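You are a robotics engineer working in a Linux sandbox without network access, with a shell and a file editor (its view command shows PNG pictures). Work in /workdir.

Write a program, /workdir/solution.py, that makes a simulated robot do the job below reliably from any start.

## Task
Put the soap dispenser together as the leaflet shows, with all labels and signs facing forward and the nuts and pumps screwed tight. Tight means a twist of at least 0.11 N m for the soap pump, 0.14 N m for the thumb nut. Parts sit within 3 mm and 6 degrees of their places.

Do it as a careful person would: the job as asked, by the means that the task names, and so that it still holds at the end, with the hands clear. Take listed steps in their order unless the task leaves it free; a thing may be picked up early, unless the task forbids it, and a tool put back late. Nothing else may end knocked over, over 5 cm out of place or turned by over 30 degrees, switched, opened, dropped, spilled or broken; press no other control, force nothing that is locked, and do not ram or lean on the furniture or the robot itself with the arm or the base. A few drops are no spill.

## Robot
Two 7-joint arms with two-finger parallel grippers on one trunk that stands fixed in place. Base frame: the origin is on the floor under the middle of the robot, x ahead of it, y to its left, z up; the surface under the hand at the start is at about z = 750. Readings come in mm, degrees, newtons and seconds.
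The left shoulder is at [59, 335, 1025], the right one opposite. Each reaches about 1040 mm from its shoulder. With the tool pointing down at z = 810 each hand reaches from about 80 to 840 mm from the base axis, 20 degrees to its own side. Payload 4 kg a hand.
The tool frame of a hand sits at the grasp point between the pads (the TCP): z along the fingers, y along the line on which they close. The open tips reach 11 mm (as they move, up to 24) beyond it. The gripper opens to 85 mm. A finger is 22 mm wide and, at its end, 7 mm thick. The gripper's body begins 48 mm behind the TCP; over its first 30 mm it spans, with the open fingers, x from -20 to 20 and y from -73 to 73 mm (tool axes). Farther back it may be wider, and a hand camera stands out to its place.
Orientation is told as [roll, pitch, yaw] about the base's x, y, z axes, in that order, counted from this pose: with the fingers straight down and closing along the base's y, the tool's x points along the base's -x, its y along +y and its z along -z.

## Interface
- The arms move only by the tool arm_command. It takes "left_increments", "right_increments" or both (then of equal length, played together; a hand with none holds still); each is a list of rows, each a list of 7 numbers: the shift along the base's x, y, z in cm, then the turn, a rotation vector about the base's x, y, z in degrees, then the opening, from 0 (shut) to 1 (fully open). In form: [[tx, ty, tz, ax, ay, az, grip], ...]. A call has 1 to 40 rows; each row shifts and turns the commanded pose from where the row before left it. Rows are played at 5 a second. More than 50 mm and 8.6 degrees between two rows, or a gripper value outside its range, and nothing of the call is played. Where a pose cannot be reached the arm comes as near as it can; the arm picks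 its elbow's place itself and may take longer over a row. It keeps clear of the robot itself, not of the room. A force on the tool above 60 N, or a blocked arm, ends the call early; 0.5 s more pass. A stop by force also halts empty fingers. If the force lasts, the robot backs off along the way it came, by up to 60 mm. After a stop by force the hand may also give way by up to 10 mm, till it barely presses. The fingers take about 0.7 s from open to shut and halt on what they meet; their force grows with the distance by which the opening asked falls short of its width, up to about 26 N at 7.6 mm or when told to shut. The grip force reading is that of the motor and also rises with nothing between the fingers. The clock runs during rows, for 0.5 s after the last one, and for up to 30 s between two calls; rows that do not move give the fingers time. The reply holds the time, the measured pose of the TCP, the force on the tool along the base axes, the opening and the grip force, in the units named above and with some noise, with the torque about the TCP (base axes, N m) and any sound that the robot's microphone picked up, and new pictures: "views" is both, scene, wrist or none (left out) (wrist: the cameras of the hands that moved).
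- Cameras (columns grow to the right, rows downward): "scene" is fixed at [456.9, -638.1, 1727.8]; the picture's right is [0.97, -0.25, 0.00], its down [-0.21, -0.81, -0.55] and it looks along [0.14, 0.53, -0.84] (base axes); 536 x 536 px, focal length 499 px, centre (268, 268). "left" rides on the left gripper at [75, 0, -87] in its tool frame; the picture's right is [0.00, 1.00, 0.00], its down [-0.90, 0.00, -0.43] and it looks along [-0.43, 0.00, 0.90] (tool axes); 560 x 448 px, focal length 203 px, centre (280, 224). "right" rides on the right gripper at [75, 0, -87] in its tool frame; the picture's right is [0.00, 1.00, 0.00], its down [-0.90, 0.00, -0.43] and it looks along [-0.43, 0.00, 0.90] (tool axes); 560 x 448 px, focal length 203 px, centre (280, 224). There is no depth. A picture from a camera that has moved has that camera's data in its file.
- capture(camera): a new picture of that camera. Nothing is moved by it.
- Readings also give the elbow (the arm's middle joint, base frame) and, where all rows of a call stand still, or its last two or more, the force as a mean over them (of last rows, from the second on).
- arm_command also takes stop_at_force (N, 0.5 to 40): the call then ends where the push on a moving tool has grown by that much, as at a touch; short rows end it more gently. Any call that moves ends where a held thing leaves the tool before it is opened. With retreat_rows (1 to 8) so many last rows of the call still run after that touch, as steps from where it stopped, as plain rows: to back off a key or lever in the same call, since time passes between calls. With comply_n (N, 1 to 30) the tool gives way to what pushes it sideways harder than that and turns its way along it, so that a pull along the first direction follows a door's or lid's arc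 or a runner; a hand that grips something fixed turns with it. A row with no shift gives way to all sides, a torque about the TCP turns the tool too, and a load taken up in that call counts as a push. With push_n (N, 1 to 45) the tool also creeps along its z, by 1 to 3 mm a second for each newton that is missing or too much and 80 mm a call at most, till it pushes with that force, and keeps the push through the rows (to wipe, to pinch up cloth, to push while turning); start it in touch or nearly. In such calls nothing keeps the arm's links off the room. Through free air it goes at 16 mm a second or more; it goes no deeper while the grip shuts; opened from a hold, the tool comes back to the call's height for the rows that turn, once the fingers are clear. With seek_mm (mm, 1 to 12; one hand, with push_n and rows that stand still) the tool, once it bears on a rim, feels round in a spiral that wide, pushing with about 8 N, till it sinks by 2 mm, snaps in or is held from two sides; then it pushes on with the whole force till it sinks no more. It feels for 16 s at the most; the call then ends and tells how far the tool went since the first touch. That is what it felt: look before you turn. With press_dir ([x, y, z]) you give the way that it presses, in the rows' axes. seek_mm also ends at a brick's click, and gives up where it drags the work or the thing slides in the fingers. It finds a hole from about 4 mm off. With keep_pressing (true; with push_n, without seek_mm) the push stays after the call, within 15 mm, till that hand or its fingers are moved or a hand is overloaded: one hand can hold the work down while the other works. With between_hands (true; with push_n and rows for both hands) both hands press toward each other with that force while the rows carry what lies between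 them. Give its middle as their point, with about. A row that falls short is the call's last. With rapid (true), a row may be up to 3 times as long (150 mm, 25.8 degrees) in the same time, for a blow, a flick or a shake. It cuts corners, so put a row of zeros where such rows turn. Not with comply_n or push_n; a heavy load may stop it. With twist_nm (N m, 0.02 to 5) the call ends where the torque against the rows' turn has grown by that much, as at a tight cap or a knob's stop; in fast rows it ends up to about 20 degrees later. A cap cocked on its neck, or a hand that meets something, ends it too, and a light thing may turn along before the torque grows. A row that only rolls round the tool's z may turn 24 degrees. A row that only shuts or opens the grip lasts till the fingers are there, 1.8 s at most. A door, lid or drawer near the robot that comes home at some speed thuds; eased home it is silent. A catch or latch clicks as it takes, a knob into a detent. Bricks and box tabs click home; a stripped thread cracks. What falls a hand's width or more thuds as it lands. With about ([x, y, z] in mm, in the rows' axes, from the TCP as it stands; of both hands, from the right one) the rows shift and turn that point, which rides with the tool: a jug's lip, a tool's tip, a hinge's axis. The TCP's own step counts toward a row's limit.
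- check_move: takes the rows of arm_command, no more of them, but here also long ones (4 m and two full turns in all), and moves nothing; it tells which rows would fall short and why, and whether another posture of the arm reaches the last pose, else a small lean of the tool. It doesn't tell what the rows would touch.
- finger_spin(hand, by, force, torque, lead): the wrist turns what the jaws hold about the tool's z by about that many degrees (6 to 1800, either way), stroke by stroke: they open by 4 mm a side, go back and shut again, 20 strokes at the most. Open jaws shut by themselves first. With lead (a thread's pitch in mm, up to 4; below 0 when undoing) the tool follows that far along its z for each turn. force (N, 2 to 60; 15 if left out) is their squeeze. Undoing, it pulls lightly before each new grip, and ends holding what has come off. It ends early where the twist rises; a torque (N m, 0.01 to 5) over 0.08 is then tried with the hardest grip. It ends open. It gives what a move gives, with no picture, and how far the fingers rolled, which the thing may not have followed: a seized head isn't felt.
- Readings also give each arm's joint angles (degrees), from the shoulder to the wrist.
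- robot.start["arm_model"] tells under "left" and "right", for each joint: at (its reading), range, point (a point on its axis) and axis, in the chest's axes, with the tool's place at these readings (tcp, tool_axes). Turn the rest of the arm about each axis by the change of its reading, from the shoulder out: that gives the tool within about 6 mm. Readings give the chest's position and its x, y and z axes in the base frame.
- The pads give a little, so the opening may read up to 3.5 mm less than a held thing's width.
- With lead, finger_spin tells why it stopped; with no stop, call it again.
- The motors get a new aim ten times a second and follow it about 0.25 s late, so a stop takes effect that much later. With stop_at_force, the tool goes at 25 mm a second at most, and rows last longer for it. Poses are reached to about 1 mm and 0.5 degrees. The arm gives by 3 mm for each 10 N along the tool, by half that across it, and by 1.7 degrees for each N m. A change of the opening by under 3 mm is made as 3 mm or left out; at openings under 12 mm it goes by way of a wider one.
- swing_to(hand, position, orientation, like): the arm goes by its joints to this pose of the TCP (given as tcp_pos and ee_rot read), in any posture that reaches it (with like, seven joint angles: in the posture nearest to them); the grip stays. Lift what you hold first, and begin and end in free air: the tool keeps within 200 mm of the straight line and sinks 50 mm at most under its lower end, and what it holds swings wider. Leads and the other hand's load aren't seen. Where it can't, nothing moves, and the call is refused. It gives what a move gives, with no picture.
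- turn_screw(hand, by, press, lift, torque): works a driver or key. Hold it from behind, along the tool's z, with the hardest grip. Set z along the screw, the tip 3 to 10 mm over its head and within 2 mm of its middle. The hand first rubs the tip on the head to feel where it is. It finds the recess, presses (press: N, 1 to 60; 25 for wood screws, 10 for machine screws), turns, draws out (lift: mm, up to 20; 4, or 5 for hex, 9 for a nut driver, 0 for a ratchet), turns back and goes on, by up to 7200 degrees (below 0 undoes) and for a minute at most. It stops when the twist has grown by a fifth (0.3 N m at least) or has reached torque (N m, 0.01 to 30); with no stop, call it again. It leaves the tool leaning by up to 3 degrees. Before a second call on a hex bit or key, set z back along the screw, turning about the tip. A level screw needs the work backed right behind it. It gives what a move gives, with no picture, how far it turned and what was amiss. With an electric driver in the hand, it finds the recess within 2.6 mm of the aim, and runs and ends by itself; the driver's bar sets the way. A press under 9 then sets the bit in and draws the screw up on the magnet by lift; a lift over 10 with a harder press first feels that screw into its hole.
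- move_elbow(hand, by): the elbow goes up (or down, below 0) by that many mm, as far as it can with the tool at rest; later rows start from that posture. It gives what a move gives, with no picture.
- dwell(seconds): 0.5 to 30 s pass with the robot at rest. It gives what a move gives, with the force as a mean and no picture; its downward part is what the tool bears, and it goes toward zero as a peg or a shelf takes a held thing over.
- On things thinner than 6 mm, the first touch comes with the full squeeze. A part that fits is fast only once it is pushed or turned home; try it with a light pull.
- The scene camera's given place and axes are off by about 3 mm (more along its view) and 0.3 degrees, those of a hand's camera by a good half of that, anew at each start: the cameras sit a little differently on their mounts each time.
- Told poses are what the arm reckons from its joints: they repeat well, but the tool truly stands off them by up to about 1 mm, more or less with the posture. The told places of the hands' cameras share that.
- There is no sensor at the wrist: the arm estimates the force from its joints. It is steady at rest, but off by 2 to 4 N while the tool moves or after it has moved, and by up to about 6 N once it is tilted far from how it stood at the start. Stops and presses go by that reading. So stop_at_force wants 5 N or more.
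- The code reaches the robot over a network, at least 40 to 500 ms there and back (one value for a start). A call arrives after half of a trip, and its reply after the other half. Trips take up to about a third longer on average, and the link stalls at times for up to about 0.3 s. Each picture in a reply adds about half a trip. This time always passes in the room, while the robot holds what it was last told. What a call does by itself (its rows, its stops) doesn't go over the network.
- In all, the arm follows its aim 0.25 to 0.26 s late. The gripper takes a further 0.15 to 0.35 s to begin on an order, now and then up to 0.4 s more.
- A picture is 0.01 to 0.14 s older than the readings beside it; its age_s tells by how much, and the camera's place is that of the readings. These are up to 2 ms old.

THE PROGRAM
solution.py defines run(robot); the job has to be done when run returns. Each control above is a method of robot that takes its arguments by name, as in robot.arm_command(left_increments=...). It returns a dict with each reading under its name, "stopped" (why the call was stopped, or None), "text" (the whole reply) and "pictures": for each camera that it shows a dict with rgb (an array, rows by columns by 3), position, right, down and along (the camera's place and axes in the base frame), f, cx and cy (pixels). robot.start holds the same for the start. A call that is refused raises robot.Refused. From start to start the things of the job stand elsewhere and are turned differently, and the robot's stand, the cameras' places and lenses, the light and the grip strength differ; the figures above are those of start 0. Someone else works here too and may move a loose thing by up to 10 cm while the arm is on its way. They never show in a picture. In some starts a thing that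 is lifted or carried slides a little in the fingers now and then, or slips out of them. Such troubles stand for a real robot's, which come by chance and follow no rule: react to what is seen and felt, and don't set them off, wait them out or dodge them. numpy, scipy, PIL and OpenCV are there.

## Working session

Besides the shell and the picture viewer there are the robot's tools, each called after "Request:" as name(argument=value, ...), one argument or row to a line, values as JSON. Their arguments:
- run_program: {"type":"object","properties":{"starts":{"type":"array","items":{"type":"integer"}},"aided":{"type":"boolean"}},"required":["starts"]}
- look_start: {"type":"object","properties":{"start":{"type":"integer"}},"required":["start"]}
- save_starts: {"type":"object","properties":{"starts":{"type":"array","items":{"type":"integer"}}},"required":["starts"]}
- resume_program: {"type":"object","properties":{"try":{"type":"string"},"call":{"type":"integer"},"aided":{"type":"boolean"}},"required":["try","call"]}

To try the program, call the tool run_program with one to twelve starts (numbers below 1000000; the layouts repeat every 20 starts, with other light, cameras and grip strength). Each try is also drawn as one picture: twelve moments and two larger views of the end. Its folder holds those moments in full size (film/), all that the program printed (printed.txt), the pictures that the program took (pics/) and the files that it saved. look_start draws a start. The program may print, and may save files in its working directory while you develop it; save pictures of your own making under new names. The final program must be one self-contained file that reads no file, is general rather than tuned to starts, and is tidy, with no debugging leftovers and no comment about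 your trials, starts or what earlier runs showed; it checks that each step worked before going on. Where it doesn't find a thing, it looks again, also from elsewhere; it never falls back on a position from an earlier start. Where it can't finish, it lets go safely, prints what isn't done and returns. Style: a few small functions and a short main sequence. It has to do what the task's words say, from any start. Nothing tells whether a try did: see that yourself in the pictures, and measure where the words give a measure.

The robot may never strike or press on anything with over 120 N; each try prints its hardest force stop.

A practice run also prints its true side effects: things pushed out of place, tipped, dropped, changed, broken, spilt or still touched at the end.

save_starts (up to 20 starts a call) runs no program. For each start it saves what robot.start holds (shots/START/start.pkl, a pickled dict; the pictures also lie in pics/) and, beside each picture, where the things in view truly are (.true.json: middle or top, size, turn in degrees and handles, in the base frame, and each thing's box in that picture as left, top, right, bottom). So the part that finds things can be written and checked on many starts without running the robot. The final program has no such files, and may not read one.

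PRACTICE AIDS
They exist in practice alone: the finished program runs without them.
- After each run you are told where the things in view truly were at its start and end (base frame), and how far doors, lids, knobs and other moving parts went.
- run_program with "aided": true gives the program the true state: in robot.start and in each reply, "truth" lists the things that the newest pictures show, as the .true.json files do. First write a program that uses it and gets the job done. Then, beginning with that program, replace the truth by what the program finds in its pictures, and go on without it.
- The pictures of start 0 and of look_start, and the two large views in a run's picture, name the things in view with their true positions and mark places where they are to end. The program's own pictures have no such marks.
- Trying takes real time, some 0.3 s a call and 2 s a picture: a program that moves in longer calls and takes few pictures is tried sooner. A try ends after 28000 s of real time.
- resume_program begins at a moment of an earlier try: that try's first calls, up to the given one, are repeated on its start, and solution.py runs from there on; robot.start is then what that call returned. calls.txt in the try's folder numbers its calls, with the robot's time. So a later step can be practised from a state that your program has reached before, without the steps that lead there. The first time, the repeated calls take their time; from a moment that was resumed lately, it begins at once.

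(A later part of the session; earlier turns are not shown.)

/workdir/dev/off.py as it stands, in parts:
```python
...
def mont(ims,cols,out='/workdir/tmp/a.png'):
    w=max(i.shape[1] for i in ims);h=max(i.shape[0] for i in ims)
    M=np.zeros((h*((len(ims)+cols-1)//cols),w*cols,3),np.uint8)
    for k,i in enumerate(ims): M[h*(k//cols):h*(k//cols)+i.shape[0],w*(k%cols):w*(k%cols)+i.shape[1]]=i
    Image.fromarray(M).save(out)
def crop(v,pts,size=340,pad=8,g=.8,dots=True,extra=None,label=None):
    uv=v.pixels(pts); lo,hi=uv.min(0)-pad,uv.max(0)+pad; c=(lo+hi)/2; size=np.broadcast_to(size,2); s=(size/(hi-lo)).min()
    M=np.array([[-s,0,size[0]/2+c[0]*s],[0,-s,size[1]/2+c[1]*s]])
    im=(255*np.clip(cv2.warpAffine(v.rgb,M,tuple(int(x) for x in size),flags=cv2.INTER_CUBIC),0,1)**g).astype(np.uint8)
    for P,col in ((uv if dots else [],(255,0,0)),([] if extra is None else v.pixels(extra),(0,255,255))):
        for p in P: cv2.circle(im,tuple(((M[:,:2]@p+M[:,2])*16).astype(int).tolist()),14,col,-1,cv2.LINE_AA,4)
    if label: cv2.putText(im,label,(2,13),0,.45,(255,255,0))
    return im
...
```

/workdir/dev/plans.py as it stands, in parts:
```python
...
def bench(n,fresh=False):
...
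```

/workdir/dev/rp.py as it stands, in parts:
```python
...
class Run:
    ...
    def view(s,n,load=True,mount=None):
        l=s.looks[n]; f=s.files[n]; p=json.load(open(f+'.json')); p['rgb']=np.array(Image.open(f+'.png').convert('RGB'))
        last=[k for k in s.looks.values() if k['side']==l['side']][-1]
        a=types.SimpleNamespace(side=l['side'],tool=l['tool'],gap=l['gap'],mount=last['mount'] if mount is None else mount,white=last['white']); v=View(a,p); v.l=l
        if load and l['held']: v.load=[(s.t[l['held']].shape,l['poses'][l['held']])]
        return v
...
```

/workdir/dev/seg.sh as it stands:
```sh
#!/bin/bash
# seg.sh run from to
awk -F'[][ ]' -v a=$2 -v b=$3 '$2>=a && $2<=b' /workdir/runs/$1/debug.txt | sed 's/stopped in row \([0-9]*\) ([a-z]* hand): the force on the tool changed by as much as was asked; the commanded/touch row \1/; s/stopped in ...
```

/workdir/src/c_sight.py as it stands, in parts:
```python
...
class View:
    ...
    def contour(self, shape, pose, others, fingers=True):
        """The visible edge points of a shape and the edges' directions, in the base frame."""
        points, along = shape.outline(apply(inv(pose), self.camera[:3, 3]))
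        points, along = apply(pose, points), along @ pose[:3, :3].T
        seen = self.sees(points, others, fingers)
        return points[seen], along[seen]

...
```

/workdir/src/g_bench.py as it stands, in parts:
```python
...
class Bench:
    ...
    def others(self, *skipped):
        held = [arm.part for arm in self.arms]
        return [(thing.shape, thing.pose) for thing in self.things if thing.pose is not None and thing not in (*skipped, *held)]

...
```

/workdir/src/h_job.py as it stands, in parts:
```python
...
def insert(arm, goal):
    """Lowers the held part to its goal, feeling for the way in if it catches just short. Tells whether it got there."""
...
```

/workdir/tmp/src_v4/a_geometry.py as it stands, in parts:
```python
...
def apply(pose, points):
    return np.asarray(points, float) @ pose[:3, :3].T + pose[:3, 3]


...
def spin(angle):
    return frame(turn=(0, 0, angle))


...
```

```bash
cd /workdir && ls runs | tail -15; dev/seg.sh 043_start54 770 975 170
```

```text
042_start43
042_start47
042_start48
043_start49
043_start51
043_start54
043_start55
043_start58
043_start59
043_start62
043_start64
043_start65
043_start66
043_start70
043_start76
[770 2143s]  look r 562.5,-160.6,973.8 lean 0,0 yaw 102 roll -82/-103
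[772 2150s]  look r 503.8,-65.5,973.0 lean 0,0 yaw -38 roll 102/105
[772 2150s]   find stand 2 v True q 0.79/0.79 n1 493.8,-56.6,750.0 y-52.3 t0.0 ERR [-2.2 -0.6  0.5] y-0 T0 0.2s
[772 2150s]   find body wash pump 2 v True q 0.80/0.80 n1 549.3,-102.3,882.0 y-51.5 t0.0 ERR [-0.5 -0.   1. ] y-1 T0 0.2s
[772 2150s]   orient body wash pump True 80/0 74/0 73/0 71/0 69/0 67/0 67/0 65/0 68/0 69/0 68/0 66/0 67/0 71/0 71/0 69/0 68/0 74/0 549.3,-102.3,882.0 y-51.5 t0.0 ERR [-0.
[772 2150s] IN_PLACE body wash pump True [ 0.1  0.  -0. ] [0.  0.  0.2]
[772 2150s] FINAL body wash pump True [ 0.1  0.  -0. ] [0.  0.  0.2] ERR [-0.6  0.1  1. ] y-1 T0
[772 2150s] ===== done body wash pump True
[772 2150s] ===== shampoo sign
[776 2163s]  look l 489.4,279.1,974.5 lean -0,0 yaw -99 roll 80/96
[778 2171s]  look l 436.2,180.9,973.8 lean -0,0 yaw 41 roll -107/-109
[778 2171s]   find refill board 2 v True q 0.69/0.69 n1 555.5,219.9,750.0 y-90.1 t0.0 ERR [ 0.5 -0.1  0. ] y-0 T0 0.1s
[778 2171s]   find shampoo sign 2 v True q 0.79/0.79 n1 480.5,220.1,758.0 y-90.1 t0.0 ERR [ 0.5  0.1 -0. ] y-0 T0 0.2s
[778 2171s]   orient shampoo sign False 79/0 79/0 480.5,220.1,758.0 y-90.1 t0.0 ERR [ 0.5  0.1 -0. ] y-0 T0
[780 2177s]  look l 533.3,191.7,974.4 lean -0,-0 yaw 151 roll -12/-6
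[780 2177s]   find refill board 3 v True q 0.75/0.75 n1 555.3,219.9,750.0 y-90.1 t0.0 ERR [ 0.3 -0.1  0. ] y-0 T0 0.2s
[780 2177s]   find shampoo sign 3 v True q 0.85/0.85 n1 480.3,220.0,758.0 y-90.1 t0.0 ERR [ 0.3 -0.  -0. ] y-0 T0 0.2s
[780 2177s]   orient shampoo sign False 85/0 85/-2 480.3,220.0,758.0 y-90.1 t0.0 ERR [ 0.3 -0.  -0. ] y-0 T0
[783 2187s]  look l 492.3,160.3,842.8 lean -0,-0 yaw 101 roll -49/-47
[783 2187s]   find refill board 4 v True q 0.75/0.75 n1 555.3,220.0,750.0 y-90.1 t0.0 ERR [0.3 0.  0. ] y-0 T0 0.2s
[783 2187s]   find shampoo sign 4 v True q 0.89/0.89 n1 480.1,220.1,758.0 y-90.1 t0.0 ERR [ 0.1  0.1 -0. ] y-0 T0 0.2s
[783 2187s]   orient shampoo sign False 89/0 89/-2 480.1,220.1,758.0 y-90.1 t0.0 ERR [ 0.1  0.1 -0. ] y-0 T0
[787 2201s]  look l 536.8,242.0,841.8 lean -0,-0 yaw -159 roll 25/41
[787 2201s]   find refill board 5 v True q 0.73/0.73 n1 555.2,220.0,750.0 y-90.1 t0.0 ERR [0.2 0.  0. ] y-0 T0 0.2s
[787 2201s]   find shampoo sign 5 v True q 0.95/0.95 n1 480.1,220.1,758.0 y-90.1 t0.0 ERR [ 0.1  0.1 -0. ] y-0 T0 0.3s
[787 2201s]   orient shampoo sign True 95/0 95/-7 480.1,220.1,758.0 y-90.1 t0.0 ERR [ 0.1  0.1 -0. ] y-0 T0
[787 2201s] IN_PLACE shampoo sign False [-157.3  193.3   -4. ] [  0.   -0.  -37.7]
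[787 2201s] IN_PLACE shampoo sign False [-157.3  193.3   -4. ] [  0.   -0.  -37.7]
[787 2201s] IN_PLACE shampoo sign False [-157.3  193.3   -4. ] [  0.   -0.  -37.7]
[787 2201s] PLAN shampoo sign left grip [-0.  -6.8 33.3 24.  -0.  90. ] to stand -70.0,-35.0,12.0 y0.0 t0.0 rolls -46 -53 0.1s
[791 2213s]  look l 473.8,221.2,971.2 lean 0,-24 yaw 0 roll -138/-133
[791 2213s]   find refill board 1 v True q 0.72/0.72 n1 554.8,220.5,750.0 y-89.8 t0.0 ERR [-0.2  0.5  0. ] y0 T0 0.0s
[794 2223s]  look l 472.7,220.7,820.9 lean 0,-24 yaw 0 roll -92/-65
[794 2223s]   find refill board 2 v True q 0.73/0.73 n1 555.0,220.4,750.0 y-89.9 t0.0 ERR [-0.   0.4  0. ] y0 T0 0.1s
[797 2229s]  picked shampoo sign l 473.2,220.4,805.1 lean 0,-24 yaw -0 roll -96/-54 gap 52.1
[800 2236s]  look l 417.2,-27.2,982.7 lean 15,-19 yaw 37 roll -70/-69 held ERR [-0.5 -0.1  0.8] y0 T0
[800 2236s]   find stand 1 v True q 0.68/0.68 n1 494.9,-56.7,750.0 y-52.5 t0.0 ERR [-1.1 -0.7  0.5] y-1 T0 0.1s
[803 2246s]  look l 419.1,-26.8,814.4 lean 15,-19 yaw 37 roll -58/-55 held ERR [-0.6 -0.7  0.5] y0 T0
[803 2246s]   find stand 2 v True q 0.68/0.68 n1 495.3,-56.6,750.0 y-52.5 t0.0 ERR [-0.7 -0.6  0.5] y-0 T0 0.2s
[803 2246s]  insert goal 419.5,-26.6,794.9 aim err [-0.1 -0.2 -0.3] [-0.   0.1  0. ]
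[804 2250s]    > l touch row 12  [419.9, -26.7, 794.8] F [-0.5, 1.4, 3.8] [-0.33, 0.13, 0.04] gap 52.1
[804 2250s]  inserted True [ 0.4 -0.1 -0.1] [-0.1  0.1 -0. ]
[804 2250s]  let go l 419.9,-26.7,794.8 lean 15,-19 yaw 37 roll -56/-53 -69.7,-34.8,11.9 y-0.0 t0.1
[809 2259s]  look l 367.4,-39.6,975.3 lean -0,-0 yaw 16 roll -102/-107
[811 2264s]  look l 459.8,-71.4,975.5 lean 0,0 yaw 126 roll -10/-4
[811 2264s]   find stand 2 v True q 0.65/0.65 n1 495.3,-56.6,750.0 y-52.5 t0.0 ERR [-0.7 -0.6  0.5] y-0 T0 0.2s
[811 2264s]   find shampoo sign 2 v True q 0.97/0.97 n1 425.0,-22.3,762.0 y-52.5 t0.0 ERR [ 0.  -0.3  0. ] y0 T0 0.2s
[811 2264s]   orient shampoo sign False 97/-1 97/0 425.0,-22.3,762.0 y127.5 t0.0 ERR [ 0.  -0.3  0. ] y-180 T0
[814 2271s]  look l 410.7,-80.9,923.6 lean -0,-0 yaw 76 roll -50/-48
[814 2271s]   find stand 3 v True q 0.67/0.67 n1 495.1,-56.6,750.0 y-52.5 t0.0 ERR [-0.9 -0.6  0.5] y-1 T0 0.3s
[814 2271s]   find shampoo sign 3 v True q 0.97/0.97 n1 424.9,-22.3,762.0 y127.5 t0.0 ERR [-0.1 -0.3  0. ] y-180 T0 0.2s
[814 2271s]   orient shampoo sign False 97/0 97/-1 424.9,-22.3,762.0 y127.5 t0.0 ERR [-0.1 -0.3  0. ] y-180 T0
[817 2280s]  look l 425.1,36.3,975.9 lean 0,-0 yaw -89 roll 113/137
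[817 2280s]   find stand 4 v True q 0.66/0.66 n1 495.2,-56.6,750.0 y-52.5 t0.0 ERR [-0.8 -0.6  0.5] y-1 T0 0.4s
[817 2280s]   find shampoo sign 4 v True q 0.91/0.91 n1 425.0,-22.3,762.0 y127.5 t0.0 ERR [-0.  -0.3  0. ] y-180 T0 0.2s
[817 2280s]   orient shampoo sign False 91/0 91/-1 425.0,-22.3,762.0 y127.5 t0.0 ERR [-0.  -0.3  0. ] y-180 T0
[820 2294s]  look l 368.1,-3.0,924.5 lean -0,-0 yaw -19 roll -138/-144
[820 2294s]   find stand 5 v True q 0.68/0.68 n1 495.1,-56.6,750.0 y-52.5 t0.0 ERR [-0.9 -0.6  0.5] y-1 T0 0.5s
[820 2294s]   find shampoo sign 5 v True q 0.92/0.92 n1 425.0,-22.3,762.0 y127.5 t0.0 ERR [-0.  -0.3  0. ] y-180 T0 0.3s
[820 2294s]   orient shampoo sign False 92/0 92/-1 425.0,-22.3,762.0 y127.5 t0.0 ERR [-0.  -0.3  0. ] y-180 T0
[823 2302s]  look l 460.7,-71.0,974.9 lean -0,0 yaw 126 roll -12/-4
[823 2302s]   find stand 6 v True q 0.67/0.67 n1 495.2,-56.6,750.0 y-52.5 t0.0 ERR [-0.8 -0.6  0.5] y-1 T0 0.5s
[823 2302s]   find shampoo sign 6 v True q 0.94/0.94 n1 425.1,-22.2,762.0 y127.5 t0.0 ERR [ 0.1 -0.2  0. ] y-179 T0 0.3s
[823 2302s]   orient shampoo sign False 94/0 94/-2 425.1,-22.2,762.0 y127.5 t0.0 ERR [ 0.1 -0.2  0. ] y-179 T0
[823 2302s] IN_PLACE shampoo sign False [0.1 0.3 0. ] [  -0.   -0. -180.]
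[823 2302s] IN_PLACE shampoo sign False [0.1 0.3 0. ] [  -0.   -0. -180.]
[823 2302s] IN_PLACE shampoo sign False [0.1 0.3 0. ] [  -0.   -0. -180.]
[823 2302s] PLAN shampoo sign left grip [  0.    6.8  33.3 -24.    0.  -90. ] to refill board 0.0,-75.0,8.0 y180.0 t0.0 rolls -53 -46 0.9s
[826 2311s]  look l 420.4,-26.5,971.4 lean 15,-19 yaw 38 roll -72/-68
[826 2311s]   find stand 1 v True q 0.71/0.71 n1 495.0,-56.6,750.0 y-52.5 t0.0 ERR [-1.  -0.6  0.5] y-0 T0 0.1s
[829 2321s]  look l 419.9,-26.8,827.3 lean 15,-19 yaw 38 roll -61/-56
[829 2321s]   find stand 2 v True q 0.72/0.72 n1 495.2,-56.6,750.0 y-52.5 t0.0 ERR [-0.8 -0.6  0.5] y-0 T0 0.2s
[832 2328s]  picked shampoo sign l 419.6,-26.6,809.9 lean 15,-19 yaw 38 roll -60/-54 gap 52.1
[835 2333s]  look l 472.8,220.2,984.2 lean 0,-24 yaw 0 roll -141/-135 held ERR [-0.1  0.2  0. ] y-180 T0
[835 2333s]   find refill board 1 v True q 0.68/0.68 n1 555.6,220.1,750.0 y-90.2 t0.0 ERR [0.6 0.1 0. ] y-0 T0 0.1s
[838 2344s]  look l 473.6,220.7,813.1 lean -0,-24 yaw -0 roll -96/-59 held ERR [-0.3 -0.3 -0.1] y180 T0
[838 2344s]   find refill board 2 v True q 0.66/0.66 n1 555.5,220.0,750.0 y-90.2 t0.0 ERR [0.5 0.  0. ] y-0 T0 0.1s
[838 2344s]  insert goal 473.5,220.3,792.2 aim err [0.1 0.2 0.7] [-0.  -0.1 -0.2]
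[839 2348s]    > l touch row 13  [474.1, 220.4, 792.0] F [0.7, 0.8, 2.0] [0.03, 0.15, 0.12] gap 52.1
[839 2348s]  inserted True [ 0.6  0.1 -0.2] [ 0.   0.  -0.2]
[839 2348s]  let go l 474.1,220.4,792.0 lean -0,-24 yaw -0 roll -100/-46 -228.2,157.6,7.8 y142.1 t0.0
[844 2363s]  look l 489.4,279.6,974.6 lean 0,-0 yaw -98 roll 82/96
[846 2370s]  look l 435.4,181.8,974.7 lean 0,-0 yaw 41 roll -105/-108
[846 2370s]   find refill board 2 v True q 0.72/0.72 n1 555.7,219.9,750.0 y-90.1 t0.0 ERR [ 0.7 -0.1  0. ] y-0 T0 0.1s
[846 2370s]   find shampoo sign 2 v True q 0.87/0.87 n1 480.7,220.0,758.0 y89.9 t0.0 ERR [-0.3  0.  -0. ] y180 T0 0.2s
[846 2370s]   orient shampoo sign False 87/0 87/0 480.7,220.0,758.0 y89.9 t0.0 ERR [-0.3  0.  -0. ] y180 T0
[848 2376s]  look l 532.7,191.6,974.0 lean -0,0 yaw 151 roll -11/-6
[848 2376s]   find refill board 3 v True q 0.77/0.77 n1 555.5,219.9,750.0 y-90.1 t0.0 ERR [ 0.5 -0.1  0. ] y-0 T0 0.1s
[848 2376s]   find shampoo sign 3 v True q 0.84/0.84 n1 480.6,220.0,758.0 y89.8 t0.0 ERR [-0.4  0.  -0. ] y180 T0 0.2s
[848 2376s]   orient shampoo sign False 84/-2 84/0 480.6,220.0,758.0 y-90.2 t0.0 ERR [-0.4  0.  -0. ] y-0 T0
[851 2386s]  look l 492.6,162.0,842.6 lean 0,-0 yaw 101 roll -46/-47
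[851 2386s]   find refill board 4 v True q 0.76/0.76 n1 555.4,220.0,750.0 y-90.1 t0.0 ERR [0.4 0.  0. ] y-0 T0 0.2s
[851 2386s]   find shampoo sign 4 v True q 0.88/0.88 n1 480.5,220.2,758.0 y-90.2 t0.0 ERR [-0.5  0.2 -0. ] y-0 T0 0.2s
[851 2386s]   orient shampoo sign False 88/0 88/-2 480.5,220.2,758.0 y-90.2 t0.0 ERR [-0.5  0.2 -0. ] y-0 T0
[855 2400s]  look l 537.1,241.6,840.7 lean -0,-0 yaw -159 roll 27/41
[855 2400s]   find refill board 5 v True q 0.74/0.74 n1 555.4,220.0,750.0 y-90.1 t0.0 ERR [0.4 0.  0. ] y-0 T0 0.2s
[855 2400s]   find shampoo sign 5 v True q 0.90/0.90 n1 480.6,220.2,758.0 y-90.2 t0.0 ERR [-0.4  0.2 -0. ] y-0 T0 0.2s
[855 2400s]   orient shampoo sign True 90/0 90/-6 480.6,220.2,758.0 y-90.2 t0.0 ERR [-0.4  0.2 -0. ] y-0 T0
[855 2400s] IN_PLACE shampoo sign False [-158.4  192.    -4. ] [ -0.   -0.  -37.7]
[855 2400s] IN_PLACE shampoo sign False [-158.4  192.    -4. ] [ -0.   -0.  -37.7]
[855 2400s] IN_PLACE shampoo sign False [-158.4  192.    -4. ] [ -0.   -0.  -37.7]
[855 2400s] PLAN shampoo sign left grip [-0.  -6.8 33.3 24.  -0.  90. ] to stand -70.0,-35.0,12.0 y0.0 t0.0 rolls -46 -53 0.1s
[859 2412s]  look l 474.6,221.1,971.5 lean -0,-24 yaw -0 roll -137/-134
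[859 2412s]   find refill board 1 v True q 0.72/0.72 n1 555.7,220.1,750.0 y-90.1 t0.0 ERR [0.7 0.1 0. ] y-0 T0 0.1s
[862 2422s]  look l 474.4,220.2,821.3 lean -0,-24 yaw -0 roll -88/-65
[862 2422s]   find refill board 2 v True q 0.73/0.73 n1 555.7,220.0,750.0 y-90.1 t0.0 ERR [0.7 0.  0. ] y-0 T0 0.1s
[865 2429s]  picked shampoo sign l 474.7,220.1,804.1 lean -0,-24 yaw -0 roll -94/-52 gap 52.1
[868 2435s]  look l 419.1,-26.2,982.5 lean 15,-19 yaw 38 roll -70/-69 held ERR [-0.9 -0.4 -0.2] y1 T0
[868 2435s]   find stand 1 v True q 0.69/0.69 n1 494.6,-56.5,750.0 y-52.4 t0.0 ERR [-1.4 -0.5  0.5] y-0 T0 0.1s
[871 2446s]  look l 419.6,-26.0,814.4 lean 15,-20 yaw 38 roll -56/-54 held ERR [-0.2 -0.2 -0.2] y1 T0
[871 2446s]   find stand 2 v True q 0.68/0.68 n1 495.1,-56.5,750.0 y-52.5 t0.0 ERR [-0.9 -0.5  0.5] y-0 T0 0.2s
[871 2446s]  insert goal 419.6,-26.2,794.6 aim err [ 0.4  0.1 -0.1] [ 0.  -0.2 -0. ]
[872 2450s]    > l touch row 13  [419.6, -26.4, 794.6] F [-0.2, 1.6, 1.7] [-0.14, 0.01, 0.02] gap 52.1
[872 2450s]  inserted True [-0.  -0.2 -0. ] [-0.  -0.3  0. ]
[872 2450s]  let go l 419.6,-26.4,794.6 lean 15,-20 yaw 38 roll -54/-52 -69.7,-35.0,12.0 y0.0 t0.3
[877 2459s]  look l 367.7,-39.4,975.0 lean 0,-0 yaw 16 roll -102/-107
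[879 2464s]  look l 459.9,-71.7,974.6 lean -0,-0 yaw 126 roll -10/-4
[879 2464s]   find stand 2 v True q 0.66/0.66 n1 495.3,-56.6,750.0 y-52.5 t0.0 ERR [-0.7 -0.6  0.5] y-1 T0 0.1s
[879 2464s]   find shampoo sign 2 v True q 0.96/0.96 n1 425.1,-22.3,762.0 y-52.5 t0.0 ERR [ 0.1 -0.3  0. ] y0 T0 0.1s
[879 2464s]   orient shampoo sign False 96/-1 96/0 425.1,-22.3,762.0 y127.5 t0.0 ERR [ 0.1 -0.3  0. ] y-180 T0
[882 2470s]  look l 410.3,-81.0,922.9 lean -0,-0 yaw 76 roll -49/-48
[882 2470s]   find stand 3 v True q 0.68/0.68 n1 495.2,-56.7,750.0 y-52.5 t0.0 ERR [-0.8 -0.7  0.5] y-1 T0 0.2s
[882 2470s]   find shampoo sign 3 v True q 0.97/0.97 n1 425.0,-22.4,762.0 y127.5 t0.0 ERR [-0.  -0.4  0. ] y-180 T0 0.1s
[882 2470s]   orient shampoo sign False 97/0 97/-1 425.0,-22.4,762.0 y127.5 t0.0 ERR [-0.  -0.4  0. ] y-180 T0
[885 2480s]  look l 422.9,36.7,975.6 lean -0,-0 yaw -89 roll 114/137
[885 2480s]   find stand 4 v True q 0.67/0.67 n1 495.3,-56.7,750.0 y-52.5 t0.0 ERR [-0.7 -0.7  0.5] y-1 T0 0.3s
[885 2480s]   find shampoo sign 4 v True q 0.92/0.92 n1 425.1,-22.3,762.0 y127.5 t0.0 ERR [ 0.1 -0.3  0. ] y-180 T0 0.2s
[885 2480s]   orient shampoo sign False 92/0 92/-1 425.1,-22.3,762.0 y127.5 t0.0 ERR [ 0.1 -0.3  0. ] y-180 T0
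[888 2493s]  look l 367.6,-3.7,924.0 lean 0,0 yaw -19 roll -137/-144
[888 2493s]   find stand 5 v True q 0.68/0.68 n1 495.3,-56.6,750.0 y-52.5 t0.0 ERR [-0.7 -0.6  0.5] y-1 T0 0.4s
[888 2493s]   find shampoo sign 5 v True q 0.92/0.92 n1 425.1,-22.3,762.0 y127.5 t0.0 ERR [ 0.1 -0.3  0. ] y-180 T0 0.2s
[888 2493s]   orient shampoo sign False 92/0 92/-1 425.1,-22.3,762.0 y127.5 t0.0 ERR [ 0.1 -0.3  0. ] y-180 T0
[891 2501s]  look l 459.8,-71.5,976.1 lean 0,-0 yaw 126 roll -11/-4
[891 2501s]   find stand 6 v True q 0.67/0.67 n1 495.3,-56.7,750.0 y-52.5 t0.0 ERR [-0.7 -0.7  0.5] y-1 T0 0.4s
[891 2501s]   find shampoo sign 6 v True q 0.92/0.92 n1 425.2,-22.3,762.0 y127.5 t0.0 ERR [ 0.2 -0.3  0. ] y-179 T0 0.3s
[891 2501s]   orient shampoo sign False 92/0 92/-1 425.2,-22.3,762.0 y127.5 t0.0 ERR [ 0.2 -0.3  0. ] y-179 T0
[891 2501s] IN_PLACE shampoo sign False [0.1 0.2 0. ] [  -0.   -0. -180.]
[891 2501s] IN_PLACE shampoo sign False [0.1 0.2 0. ] [  -0.   -0. -180.]
[891 2501s] IN_PLACE shampoo sign False [0.1 0.2 0. ] [  -0.   -0. -180.]
[891 2501s] PLAN shampoo sign left grip [  0.    6.8  33.3 -24.    0.  -90. ] to refill board 0.0,-75.0,8.0 y0.0 t0.0 rolls -53 15 0.8s
[894 2510s]  look l 419.7,-26.3,972.1 lean 15,-19 yaw 38 roll -72/-68
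[894 2510s]   find stand 1 v True q 0.70/0.70 n1 494.7,-56.6,750.0 y-52.5 t0.0 ERR [-1.3 -0.6  0.5] y-0 T0 0.1s
[897 2520s]  look l 419.2,-26.0,826.0 lean 15,-19 yaw 38 roll -61/-56
[897 2520s]   find stand 2 v True q 0.70/0.70 n1 495.0,-56.6,750.0 y-52.5 t0.0 ERR [-1.  -0.6  0.5] y-0 T0 0.2s
[900 2526s]  picked shampoo sign l 419.0,-25.9,809.6 lean 15,-20 yaw 38 roll -59/-53 gap 52.1
[903 2534s]  look l 487.5,220.6,982.7 lean 0,25 yaw 180 roll 1/16 held ERR [ 0.8 -0.3 -0.2] y-179 T0
[903 2534s]   find refill board 1 v True q 0.67/0.67 n1 555.2,219.3,750.0 y-90.1 t0.0 ERR [ 0.2 -0.7  0. ] y-0 T0 0.0s
[906 2545s]  look l 487.0,219.7,810.7 lean 0,24 yaw -180 roll -2/16 held ERR [ 0.4 -0.3 -0.2] y-180 T0
[906 2545s]   find refill board 2 v True q 0.66/0.66 n1 555.2,219.5,750.0 y-90.2 t0.0 ERR [ 0.2 -0.5  0. ] y-0 T0 0.1s
[906 2545s]  insert goal 486.9,219.7,790.9 aim err [ 0.2  0.1 -0. ] [ 0.  -0.2  0.1]
[907 2549s]    > l touch row 13  [487.3, 220.1, 790.9] F [-0.7, 0.7, 2.2] [-0.06, -0.3, -0.06] gap 52.1
[907 2549s]  inserted True [0.4 0.4 0. ] [ 0.1  0.2 -0.3]
[907 2549s]  let go l 487.3,220.1,790.9 lean 0,25 yaw 180 roll -3/15 -228.4,157.1,8.0 y-38.0 t0.2
[912 2558s]  look l 489.9,279.0,974.7 lean 0,-0 yaw -99 roll 70/96
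[916 2571s]  look l 435.6,179.9,975.7 lean 0,0 yaw 41 roll -96/-109
[916 2571s]   find refill board 2 v True q 0.71/0.71 n1 555.7,219.8,750.0 y-90.1 t0.0 ERR [ 0.7 -0.2  0. ] y-0 T0 0.1s
[916 2571s]   find shampoo sign 2 v True q 0.83/0.83 n1 480.7,220.0,758.0 y-90.1 t0.0 ERR [ 0.7 -0.  -0. ] y-179 T0 0.2s
[916 2571s]   orient shampoo sign False 83/0 83/0 480.7,220.0,758.0 y-90.1 t0.0 ERR [ 0.7 -0.  -0. ] y-179 T0
[918 2576s]  look l 533.7,190.6,975.8 lean -0,0 yaw 151 roll -3/-6
[918 2576s]   find refill board 3 v True q 0.73/0.73 n1 555.7,219.8,750.0 y-90.1 t0.0 ERR [ 0.7 -0.2  0. ] y-0 T0 0.1s
[918 2576s]   find shampoo sign 3 v True q 0.81/0.81 n1 480.7,219.9,758.0 y-90.1 t0.0 ERR [ 0.7 -0.1 -0. ] y-179 T0 0.2s
[918 2576s]   orient shampoo sign False 81/0 81/-1 480.7,219.9,758.0 y-90.1 t0.0 ERR [ 0.7 -0.1 -0. ] y-179 T0
[921 2587s]  look l 492.7,161.2,841.9 lean -0,-0 yaw 101 roll -37/-47
[921 2587s]   find refill board 4 v True q 0.72/0.72 n1 555.7,219.9,750.0 y-90.1 t0.0 ERR [ 0.7 -0.1  0. ] y-0 T0 0.2s
[921 2587s]   find shampoo sign 4 v True q 0.83/0.83 n1 480.5,220.0,758.0 y-90.2 t0.0 ERR [0.5 0.  0. ] y-179 T0 0.2s
[921 2587s]   orient shampoo sign False 83/0 83/-1 480.5,220.0,758.0 y-90.2 t0.0 ERR [0.5 0.  0. ] y-179 T0
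[925 2600s]  look l 536.9,241.7,842.7 lean -0,-0 yaw -159 roll 37/41
[925 2600s]   find refill board 5 v True q 0.72/0.72 n1 555.6,220.0,750.0 y-90.1 t0.0 ERR [ 0.6 -0.   0. ] y-0 T0 0.2s
[925 2600s]   find shampoo sign 5 v True q 0.90/0.90 n1 480.4,220.1,758.0 y-90.2 t0.0 ERR [0.4 0.1 0. ] y-179 T0 0.2s
[925 2600s]   orient shampoo sign True 90/0 90/6 480.4,220.1,758.0 y89.8 t0.0 ERR [0.4 0.1 0. ] y1 T0
[925 2600s] IN_PLACE shampoo sign False [-158.3  192.    -4. ] [ -0.    0.  142.3]
[925 2600s] IN_PLACE shampoo sign False [-158.3  192.    -4. ] [ -0.    0.  142.3]
[925 2600s] IN_PLACE shampoo sign False [-158.3  192.    -4. ] [ -0.    0.  142.3]
[925 2600s] PLAN shampoo sign left grip [-0.  -6.8 33.3 24.  -0.  90. ] to stand -70.0,-35.0,12.0 y0.0 t0.0 rolls 15 -53 0.1s
[929 2608s]  look l 488.0,219.9,972.4 lean -0,24 yaw -180 roll 17/16
[929 2608s]   find refill board 1 v True q 0.68/0.68 n1 555.2,219.5,750.0 y-90.2 t0.0 ERR [ 0.2 -0.5  0. ] y-0 T0 0.0s
[932 2618s]  look l 486.7,219.7,822.0 lean 0,24 yaw 180 roll 17/15
[932 2618s]   find refill board 2 v True q 0.69/0.69 n1 555.1,219.6,750.0 y-90.2 t0.0 ERR [ 0.1 -0.4  0. ] y-0 T0 0.1s
[935 2625s]  picked shampoo sign l 486.7,219.9,804.9 lean 0,24 yaw 180 roll 17/15 gap 52.1
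[938 2633s]  look l 418.7,-28.0,983.5 lean 15,-19 yaw 38 roll -58/-68 held ERR [ 0.7  0.4 -0.1] y1 T0
[938 2633s]   find stand 1 v True q 0.69/0.69 n1 494.7,-56.4,750.0 y-52.5 t0.0 ERR [-1.3 -0.4  0.5] y-1 T0 0.1s
[941 2644s]  look l 418.7,-26.9,815.4 lean 15,-19 yaw 38 roll -43/-55 held ERR [ 0.5  0.6 -0.2] y1 T0
[941 2644s]   find stand 2 v True q 0.70/0.70 n1 495.0,-56.5,750.0 y-52.5 t0.0 ERR [-1.  -0.5  0.5] y-0 T0 0.2s
[941 2644s]  insert goal 418.8,-26.7,795.6 aim err [ 0.2 -0.2 -0.1] [-0.1  0.1  0.1]
[942 2647s]    > l touch row 13  [419.1, -27.4, 795.6] F [2.4, 2.3, 0.8] [-0.24, 0.4, 0.09] gap 52.1
[942 2647s]  inserted True [ 0.3 -0.7  0. ] [ 0.1 -0.1  0. ]
[942 2647s]  let go l 419.1,-27.4,795.6 lean 15,-19 yaw 37 roll -41/-53 -69.3,-35.1,12.0 y0.0 t0.1
[947 2656s]  look l 367.1,-39.4,974.7 lean -0,-0 yaw 16 roll -86/-107
[949 2661s]  look l 461.0,-71.7,975.3 lean -0,0 yaw 126 roll 2/-4
[949 2661s]   find stand 2 v True q 0.64/0.64 n1 495.3,-56.6,750.0 y-52.5 t0.0 ERR [-0.7 -0.6  0.5] y-1 T0 0.2s
[949 2661s]   find shampoo sign 2 v True q 0.85/0.85 n1 424.9,-22.4,762.0 y-52.5 t0.0 ERR [ 0.9  0.6 -0. ] y1 T0 0.2s
[949 2661s]   orient shampoo sign False 85/-2 85/0 424.9,-22.4,762.0 y127.5 t0.0 ERR [ 0.9  0.6 -0. ] y-179 T0
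[952 2668s]  look l 411.1,-81.0,922.5 lean -0,-0 yaw 76 roll -35/-48
[952 2668s]   find stand 3 v True q 0.66/0.66 n1 495.1,-56.6,750.0 y-52.5 t0.0 ERR [-0.9 -0.6  0.5] y-1 T0 0.3s
[952 2668s]   find shampoo sign 3 v True q 0.88/0.88 n1 424.6,-22.4,762.0 y127.5 t0.0 ERR [ 0.6  0.6 -0. ] y-179 T0 0.2s
[952 2668s]   orient shampoo sign False 88/0 88/-1 424.6,-22.4,762.0 y127.5 t0.0 ERR [ 0.6  0.6 -0. ] y-179 T0
[955 2677s]  look l 423.3,37.3,973.7 lean 0,0 yaw -89 roll 127/137
[955 2677s]   find stand 4 v True q 0.65/0.65 n1 495.1,-56.6,750.0 y-52.6 t0.0 ERR [-0.9 -0.6  0.5] y-1 T0 0.3s
[955 2677s]   find shampoo sign 4 v True q 0.83/0.83 n1 424.7,-22.4,762.0 y127.5 t0.0 ERR [ 0.7  0.6 -0. ] y-180 T0 0.2s
[955 2677s]   orient shampoo sign False 83/0 83/-2 424.7,-22.4,762.0 y127.5 t0.0 ERR [ 0.7  0.6 -0. ] y-180 T0
[958 2691s]  look l 368.6,-3.5,923.5 lean 0,-0 yaw -19 roll -117/-143
[958 2691s]   find stand 5 v True q 0.68/0.68 n1 495.1,-56.6,750.0 y-52.6 t0.0 ERR [-0.9 -0.6  0.5] y-1 T0 0.4s
[958 2691s]   find shampoo sign 5 v True q 0.86/0.86 n1 424.7,-22.4,762.0 y127.5 t0.0 ERR [ 0.7  0.6 -0. ] y-180 T0 0.2s
[958 2691s]   orient shampoo sign False 86/0 86/-1 424.7,-22.4,762.0 y127.5 t0.0 ERR [ 0.7  0.6 -0. ] y-180 T0
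[961 2699s]  look l 459.4,-72.1,974.4 lean 0,0 yaw 126 roll 2/-4
[961 2699s]   find stand 6 v True q 0.66/0.66 n1 495.2,-56.6,750.0 y-52.6 t0.0 ERR [-0.8 -0.6  0.5] y-1 T0 0.5s
[961 2699s]   find shampoo sign 6 v True q 0.87/0.87 n1 424.8,-22.4,762.0 y127.5 t0.0 ERR [ 0.8  0.6 -0. ] y-179 T0 0.3s
[961 2699s]   orient shampoo sign False 87/0 87/-2 424.8,-22.4,762.0 y127.5 t0.0 ERR [ 0.8  0.6 -0. ] y-179 T0
[961 2699s] IN_PLACE shampoo sign False [ 0.  -0.1 -0. ] [  -0.     0.  -179.9]
[961 2699s] IN_PLACE shampoo sign False [ 0.  -0.1 -0. ] [  -0.     0.  -179.9]
[961 2699s] IN_PLACE shampoo sign False [ 0.  -0.1 -0. ] [  -0.     0.  -179.9]
[961 2699s] PLAN shampoo sign left grip [  0.    6.8  33.3 -24.    0.  -90. ] to refill board 0.0,-75.0,8.0 y0.0 t0.0 rolls -53 15 0.9s
[964 2707s]  look l 419.1,-27.1,972.0 lean 15,-19 yaw 37 roll -60/-68
[964 2707s]   find stand 1 v True q 0.70/0.70 n1 494.7,-56.6,750.0 y-52.5 t0.0 ERR [-1.3 -0.6  0.5] y-0 T0 0.1s
[967 2717s]  look l 418.7,-26.6,827.8 lean 15,-19 yaw 37 roll -47/-56
[967 2717s]   find stand 2 v True q 0.69/0.69 n1 495.1,-56.4,750.0 y-52.5 t0.0 ERR [-0.9 -0.4  0.5] y-0 T0 0.2s
[970 2724s]  picked shampoo sign l 419.3,-26.8,809.7 lean 15,-19 yaw 37 roll -45/-55 gap 52.1
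[973 2732s]  look l 487.1,220.4,984.5 lean 0,24 yaw 180 roll 15/16 held ERR [-0.3 -0.5 -0.6] y180 T0
[973 2732s]   find refill board 1 v True q 0.66/0.66 n1 555.4,219.8,750.0 y-90.1 t0.0 ERR [ 0.4 -0.2  0. ] y-0 T0 0.0s
[975 2736s]    > l stopped in row 8 (left hand): the held thing left the tool; the commanded pose is now the measured o heard: thud [487.6, 219.7, 952.7] F [1.0, 2.2, -0.
[975 2736s] TROUBLE it slipped out of the fingers @ read<play<follow<lower<look_from<home_in<put
[975 2736s]  let go l 487.6,219.7,952.7 lean 0,24 yaw 180 roll 15/16 None
```

```bash
cd /workdir && for d in runs/03[5-9]* runs/04*; do awk -v d=$(basename $d) '/=====/ && !/done/ {p=$4" "$5" "$6} /slipped out/ {print d, $1, p} /===== done/ && /False/ {print d, "   FAILED", p}' $d/debug.txt 2>/dev/null; done | head -50; ls -d runs/03[5-9]* runs/04* | wc -l; dev/seg.sh 043_start58 570 676 150 | grep -v "find pump board\|IN_PLACE" | head -50
```

```text
041_start10    FAILED conditioner pump 
041_start13 [104 conditioner refill 
041_start13    FAILED left thumb nut
041_start13    FAILED left thumb nut
041_start13    FAILED left thumb nut
041_start13    FAILED left thumb nut
041_start20    FAILED left thumb nut
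041_start20    FAILED left thumb nut
041_start20    FAILED left thumb nut
041_start20    FAILED left thumb nut
041_start6 [128 shampoo refill 
041_start6    FAILED shampoo refill 
042_start13 [147 body wash refill
042_start43 [104 conditioner refill 
042_start43 [249 lock plate 
043_start54 [219 left thumb nut
043_start54 [975 shampoo sign 
043_start54    FAILED shampoo sign 
043_start54    FAILED shampoo sign 
043_start54    FAILED shampoo sign 
043_start54    FAILED shampoo sign 
043_start58    FAILED body wash pump
043_start58    FAILED body wash pump
043_start64    FAILED body wash sign
043_start64    FAILED body wash sign
043_start70 [290 left thumb nut
30
[579 1378s]  let go l 453.7,27.9,907.1 lean 0,0 yaw 129 roll -5/-6 None
[581 1380s]  screwed l 453.9,28.1,931.7 lean 0,0 yaw 129 roll -6/-6
[584 1386s]  look l 479.7,81.9,974.6 lean -0,-0 yaw -115 roll 90/102
[586 1393s]  look l 398.1,3.0,973.9 lean -0,-0 yaw 25 roll -92/-104
[586 1393s]   find stand 2 v True q 0.74/0.74 n1 439.6,35.6,750.0 y-118.1 t0.0 ERR [-0.4 -0.4  0.5] y-0 T0 0.2s
[586 1393s]   find conditioner pump 2 v True q 0.73/0.73 n1 453.7,28.1,881.8 y-118.0 t0.0 ERR [ 0.1 -0.4  0.8] y1 T0 0.2s
[586 1393s]   orient conditioner pump True 73/0 64/0 63/0 63/0 62/0 64/0 62/0 60/0 61/0 62/0 60/0 59/0 62/0 63/0 62/0 62/0 61/0 65/0 453.7,28.1,881.8 
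[586 1393s] FINAL conditioner pump True [ 0.  -0.  -0.2] [ 0.  -0.  -0.1] ERR [ 0.1 -0.4  0.8] y1 T0
[586 1393s] ===== done conditioner pump True
[586 1393s] ===== body wash pump
[590 1407s]  look r 500.5,-419.2,974.5 lean 0,-0 yaw 75 roll -81/-101
[592 1414s]  look r 489.7,-307.1,974.1 lean -0,-0 yaw -65 roll 104/104
[592 1414s]   find body wash pump 2 v True q 0.52/0.52 n9 516.2,-361.7,868.4 y-100.8 t0.0 ERR [ 0.8 -0.3  0.4] y1 T0 2.9s
[592 1414s]   orient body wash pump True 52/0 49/0 44/0 42/0 40/0 36/0 41/0 41/0 41/0 45/0 52/0 56/0 61/0 54/0 51/0 49/0 48/0 47/0 516.2,-361.7,868.4 
[592 1414s] PLAN body wash pump right grip [-0.  -0.  25.6  0.  -0.  90. ] to stand 70.0,16.0,138.0 y0.0 t0.0 rolls 51 104 0.7s
[595 1425s]  look r 515.4,-360.9,970.8 lean 0,-0 yaw -123 roll 59/53
[598 1429s]  look r 516.1,-361.8,950.4 lean 0,-0 yaw -123 roll 59/53
[599 1431s]    > r touch row 7  [515.7, -361.1, 933.4] F [-1.6, 0.6, 3.5] [-0.03, -0.21, -0.09] gap 46.0
[599 1431s] TROUBLE the fingers met something @ grasp<pick<advance<persist<assemble<run
[602 1438s]  look r 501.7,-420.0,974.9 lean 0,-0 yaw 75 roll -80/-101
[604 1445s]  look r 491.3,-308.6,974.3 lean -0,0 yaw -65 roll 105/104
[604 1445s]   find body wash pump 2 v True q 0.57/0.57 n1 516.2,-361.5,868.5 y147.4 t0.0 ERR [12.3  4.8  0.5] y-111 T0 0.2s
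[604 1445s]   orient body wash pump True 57/0 51/0 51/0 43/0 47/0 48/0 54/0 42/0 39/0 45/0 37/0 34/0 39/0 42/0 39/0 44/0 52/0 54/0 516.2,-361.5,868.5 
[604 1445s] PLAN body wash pump right grip [  0.    0.   25.6  -0.    0.  -90. ] to stand 70.0,16.0,138.0 y0.0 t0.0 rolls -127 -76 0.6s
[607 1458s]  look r 514.9,-363.6,971.4 lean -0,-0 yaw 59 roll -103/-125
[610 1462s]  look r 516.7,-360.9,950.7 lean 0,0 yaw 59 roll -101/-125
[611 1464s]    > r touch row 7  [516.8, -360.6, 933.3] F [-2.1, 1.1, 4.4] [-0.18, -0.21, 0.0] gap 46.0
[611 1464s] TROUBLE the fingers met something @ grasp<pick<advance<persist<assemble<run
[614 1467s]  look r 501.2,-418.9,974.3 lean 0,-0 yaw 75 roll -80/-101
[616 1474s]  look r 490.2,-307.3,973.9 lean -0,0 yaw -65 roll 105/104
[616 1474s]   find body wash pump 2 v True q 0.57/0.57 n1 516.2,-361.8,868.4 y147.7 t0.0 ERR [12.3  4.6  0.4] y-110 T0 0.2s
[616 1474s]   orient body wash pump True 57/0 50/0 48/0 41/0 42/0 50/0 55/0 42/0 38/0 44/0 36/0 34/0 39/0 44/0 41/0 42/0 49/0 52/0 516.2,-361.8,868.4 
[616 1474s] PLAN body wash pump right grip [ -0.    0.   25.6  -0.   -0.  -60. ] to stand 70.0,16.0,138.0 y0.0 t0.0 rolls -97 -46 0.6s
[619 1486s]  look r 516.1,-361.6,970.3 lean -0,-0 yaw 88 roll -76/-96
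[622 1490s]  look r 516.5,-361.3,950.5 lean -0,-0 yaw 88 roll -75/-96
[623 1492s]    > r touch row 7  [516.2, -360.4, 933.6] F [-1.2, -0.8, 5.0] [0.01, -0.12, -0.05] gap 46.0
[623 1492s] TROUBLE the fingers met something @ grasp<pick<advance<persist<assemble<run
[623 1492s] ===== done body wash pump False
[623 1492s] ===== body wash pump
[626 1495s]  look r 501.5,-419.4,974.9 lean 0,0 yaw 75 roll -80/-101
[628 1502s]  look r 490.6,-307.2,974.3 lean -0,-0 yaw -65 roll 105/104
[628 1502s]   find body wash pump 2 v True q 0.58/0.58 n1 516.2,-361.7,868.7 y147.8 t0.0 ERR [12.2  4.6  0.7] y-110 T0 0.2s
[628 1502s]   orient body wash pump True 58/0 53/0 51/0 43/0 46/0 48/0 47/0 41/0 40/0 44/0 38/0 35/0 39/0 43/0 40/0 42/0 49/0 53/0 516.2,-361.7,868.7 
[628 1502s] PLAN body wash pump right grip [  0.   -0.   25.6   0.    0.  120. ] to stand 70.0,16.0,138.0 y0.0 t0.0 rolls 83 134 0.6s
[631 1510s]  look r 515.8,-362.6,971.2 lean -0,0 yaw -92 roll 88/84
[634 1513s]  look r 516.1,-361.4,950.3 lean -0,0 yaw -92 roll 88/84
[635 1516s]    > r touch row 7  [515.6, -361.5, 933.5] F [-1.2, 0.0, 3.4] [-0.1, -0.24, -0.05] gap 46.0
[635 1516s] TROUBLE the fingers met something @ grasp<pick<advance<persist<assemble<run
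[638 1523s]  look r 501.4,-418.7,973.6 lean -0,0 yaw 75 roll -81/-102
[640 1530s]  look r 490.0,-306.5,973.8 lean -0,-0 yaw -65 roll 105/103
```

```bash
cd /workdir && cat dev/rp.py; cat tmp/d6.py; ls runs/043_start58/pics | awk -F_ '$1>=588 && $1<=600'; grep -n "find body wash pump\|orient body wash pump" runs/043_start58/debug.txt | head -4 | cut -c1-260
```

```text
"""replay helpers: R=Run('018_start0'); R.view(n); R.bench(n)"""
import sys,pickle,types,glob,json
sys.path.insert(0,'/workdir/dev')
from off import *
ns={}; source('abcdefgh',ns); globals().update({k:v for k,v in ns.items() if not k.startswith('__')})
_start=pickle.load(open('/workdir/data/20.pkl','rb'))[0][1]
class Run:
    def __init__(s,name):
        s.dir=f'/workdir/runs/{name}'; d=pickle.load(open(s.dir+'/looks.pkl','rb')); s.looks={l['n']:l for l in d['looks']}; s.calls=d['calls']
        F=sorted((f[:-4] for f in glob.glob(s.dir+'/pics/*.png')),key=lambda f:int(f.split('/')[-1].split('_')[0])); s.files=dict(zip(list(s.looks)[::-1],F[::-1]))
        s.b=Bench(types.SimpleNamespace(start=_start,Refused=KeyError)); s.t={t.name:t for t in s.b.things}
    def view(s,n,load=True,mount=None):
        l=s.looks[n]; f=s.files[n]; p=json.load(open(f+'.json')); p['rgb']=np.array(Image.open(f+'.png').convert('RGB'))
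        last=[k for k in s.looks.values() if k['side']==l['side']][-1]
        a=types.SimpleNamespace(side=l['side'],tool=l['tool'],gap=l['gap'],mount=last['mount'] if mount is None else mount,white=last['white']); v=View(a,p); v.l=l
        if load and l['held']: v.load=[(s.t[l['held']].shape,l['poses'][l['held']])]
        return v
    def bench(s,n):
        l=s.looks[n]
        for k,p in l['poses'].items(): s.t[k].pose=p
        for a in s.b.arms: a.part=s.t[l['held']] if l['held'] and a.side==l['side'] else None
        return s.b
    def draw(s,n,names=(),size=(700,560),focus=None,g=.8,pad=25,after=False):
        v=s.view(n,False); b=s.bench(n); P=[]
        if after:
            m=min([k for k in s.looks if k>n],default=n); b=s.bench(m)
        for k in names:
            t=s.t[k]; P.append(v.contour(t.shape,t.pose,b.others(t))[0])
        P=np.concatenate(P) if P else np.zeros((0,3))
        if focus is None:
            F=apply(v.camera,np.array([[-280,-224,v.focal],[280,224,v.focal]])); pad=0
        else: F=apply(s.t[focus].pose,s.t[focus].shape.cloud)
        return crop(v,F,size,pad,g,False,P if len(P) else None,str(n))
def P(T): return '%.1f,%.1f,%.1f y%.1f t%.1f' % (*T[:3, 3], np.degrees(np.arctan2(T[1, 0], T[0, 0])), np.degrees(np.arccos(np.clip(T[2, 2], -1, 1))))
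import sys; sys.path.insert(0,'/workdir/dev')
from reg import *
ims=[]
for run,lo,hi in (('041_start20',218,224),('041_start13',524,529),('041_start13',655,661),('041_start13',850,859)):
    R=Run(run); N=[n for n in R.looks if lo<=n<=hi][:3]
    for n in N:
        v=R.view(n); b=R.bench(n); t=R.t['left thumb nut']; truth=[u for u in R.looks[n]['truth'] if 'nut' in u['name']]
        at=b.stand.pose@t.place; u=min(truth,key=lambda u:norm(at[:3,3]-u['centre'])); t.pose=lifted(at,u['centre'][2]-7-at[2,3])
        P_=v.contour(t.shape,t.pose,b.others(t))[0]
        ims.append(crop(v,apply(t.pose,t.shape.cloud),(270,270),10,1,False,P_,'%s %d z%d t%d'%(run[-2:],n,u['centre'][2],u['tilt'])))
mont(ims,5)
590_right.json
590_right.png
592_right.json
592_right.png
598_left.json
598_left.png
600_left.json
600_left.png
42:[32 84s]   find body wash pump 6 v True q 0.00/0.60 n6 516.3,-361.5,868.9 y-101.5 t0.0 ERR [ 1.  -0.   0.9] y0 T0 1.1s
61:[32 84s]   orient body wash pump True 60/0 52/0 57/0 51/0 50/0 50/0 54/0 60/0 59/0 55/0 52/0 48/0 44/0 51/0 48/0 44/0 37/0 38/0 516.3,-361.5,869.0 y-101.5 t0.0 ERR [ 1. -0.  1.] y0 T0
451:[592 1414s]   find body wash pump 2 v True q 0.52/0.52 n9 516.2,-361.7,868.4 y-100.8 t0.0 ERR [ 0.8 -0.3  0.4] y1 T0 2.9s
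452:[592 1414s]   orient body wash pump True 52/0 49/0 44/0 42/0 40/0 36/0 41/0 41/0 41/0 45/0 52/0 56/0 61/0 54/0 51/0 49/0 48/0 47/0 516.2,-361.7,868.4 y145.4 t0.0 ERR [12.5  4.5  0.4] y-113 T0
```

```bash
cd /workdir && cat > tmp/f1.py <<'E'
import sys; sys.path.insert(0,'/workdir/dev')
from reg import *
R=Run('043_start58'); ims=[]
for n in (590,592):
    v=R.view(n); b=R.bench(595); t=R.t['body wash pump']; base=t.pose
    for pose in (None,base,base@spin(113)):
        t.pose=base if pose is None else pose
        P_=v.contour(t.shape,t.pose,b.others(t))[0]
        ims.append(crop(v,apply(base,[(-35,-35,0),(35,35,0),(-35,35,46),(35,-35,46),(35,35,46),(-35,-35,46)]),(400,400),5,.6,False,None if pose is None else P_,'%d'%n))
    t.pose=base
mont(ims,3)
E
OMP_NUM_THREADS=1 python3 tmp/f1.py
```

```text
(no output)
```

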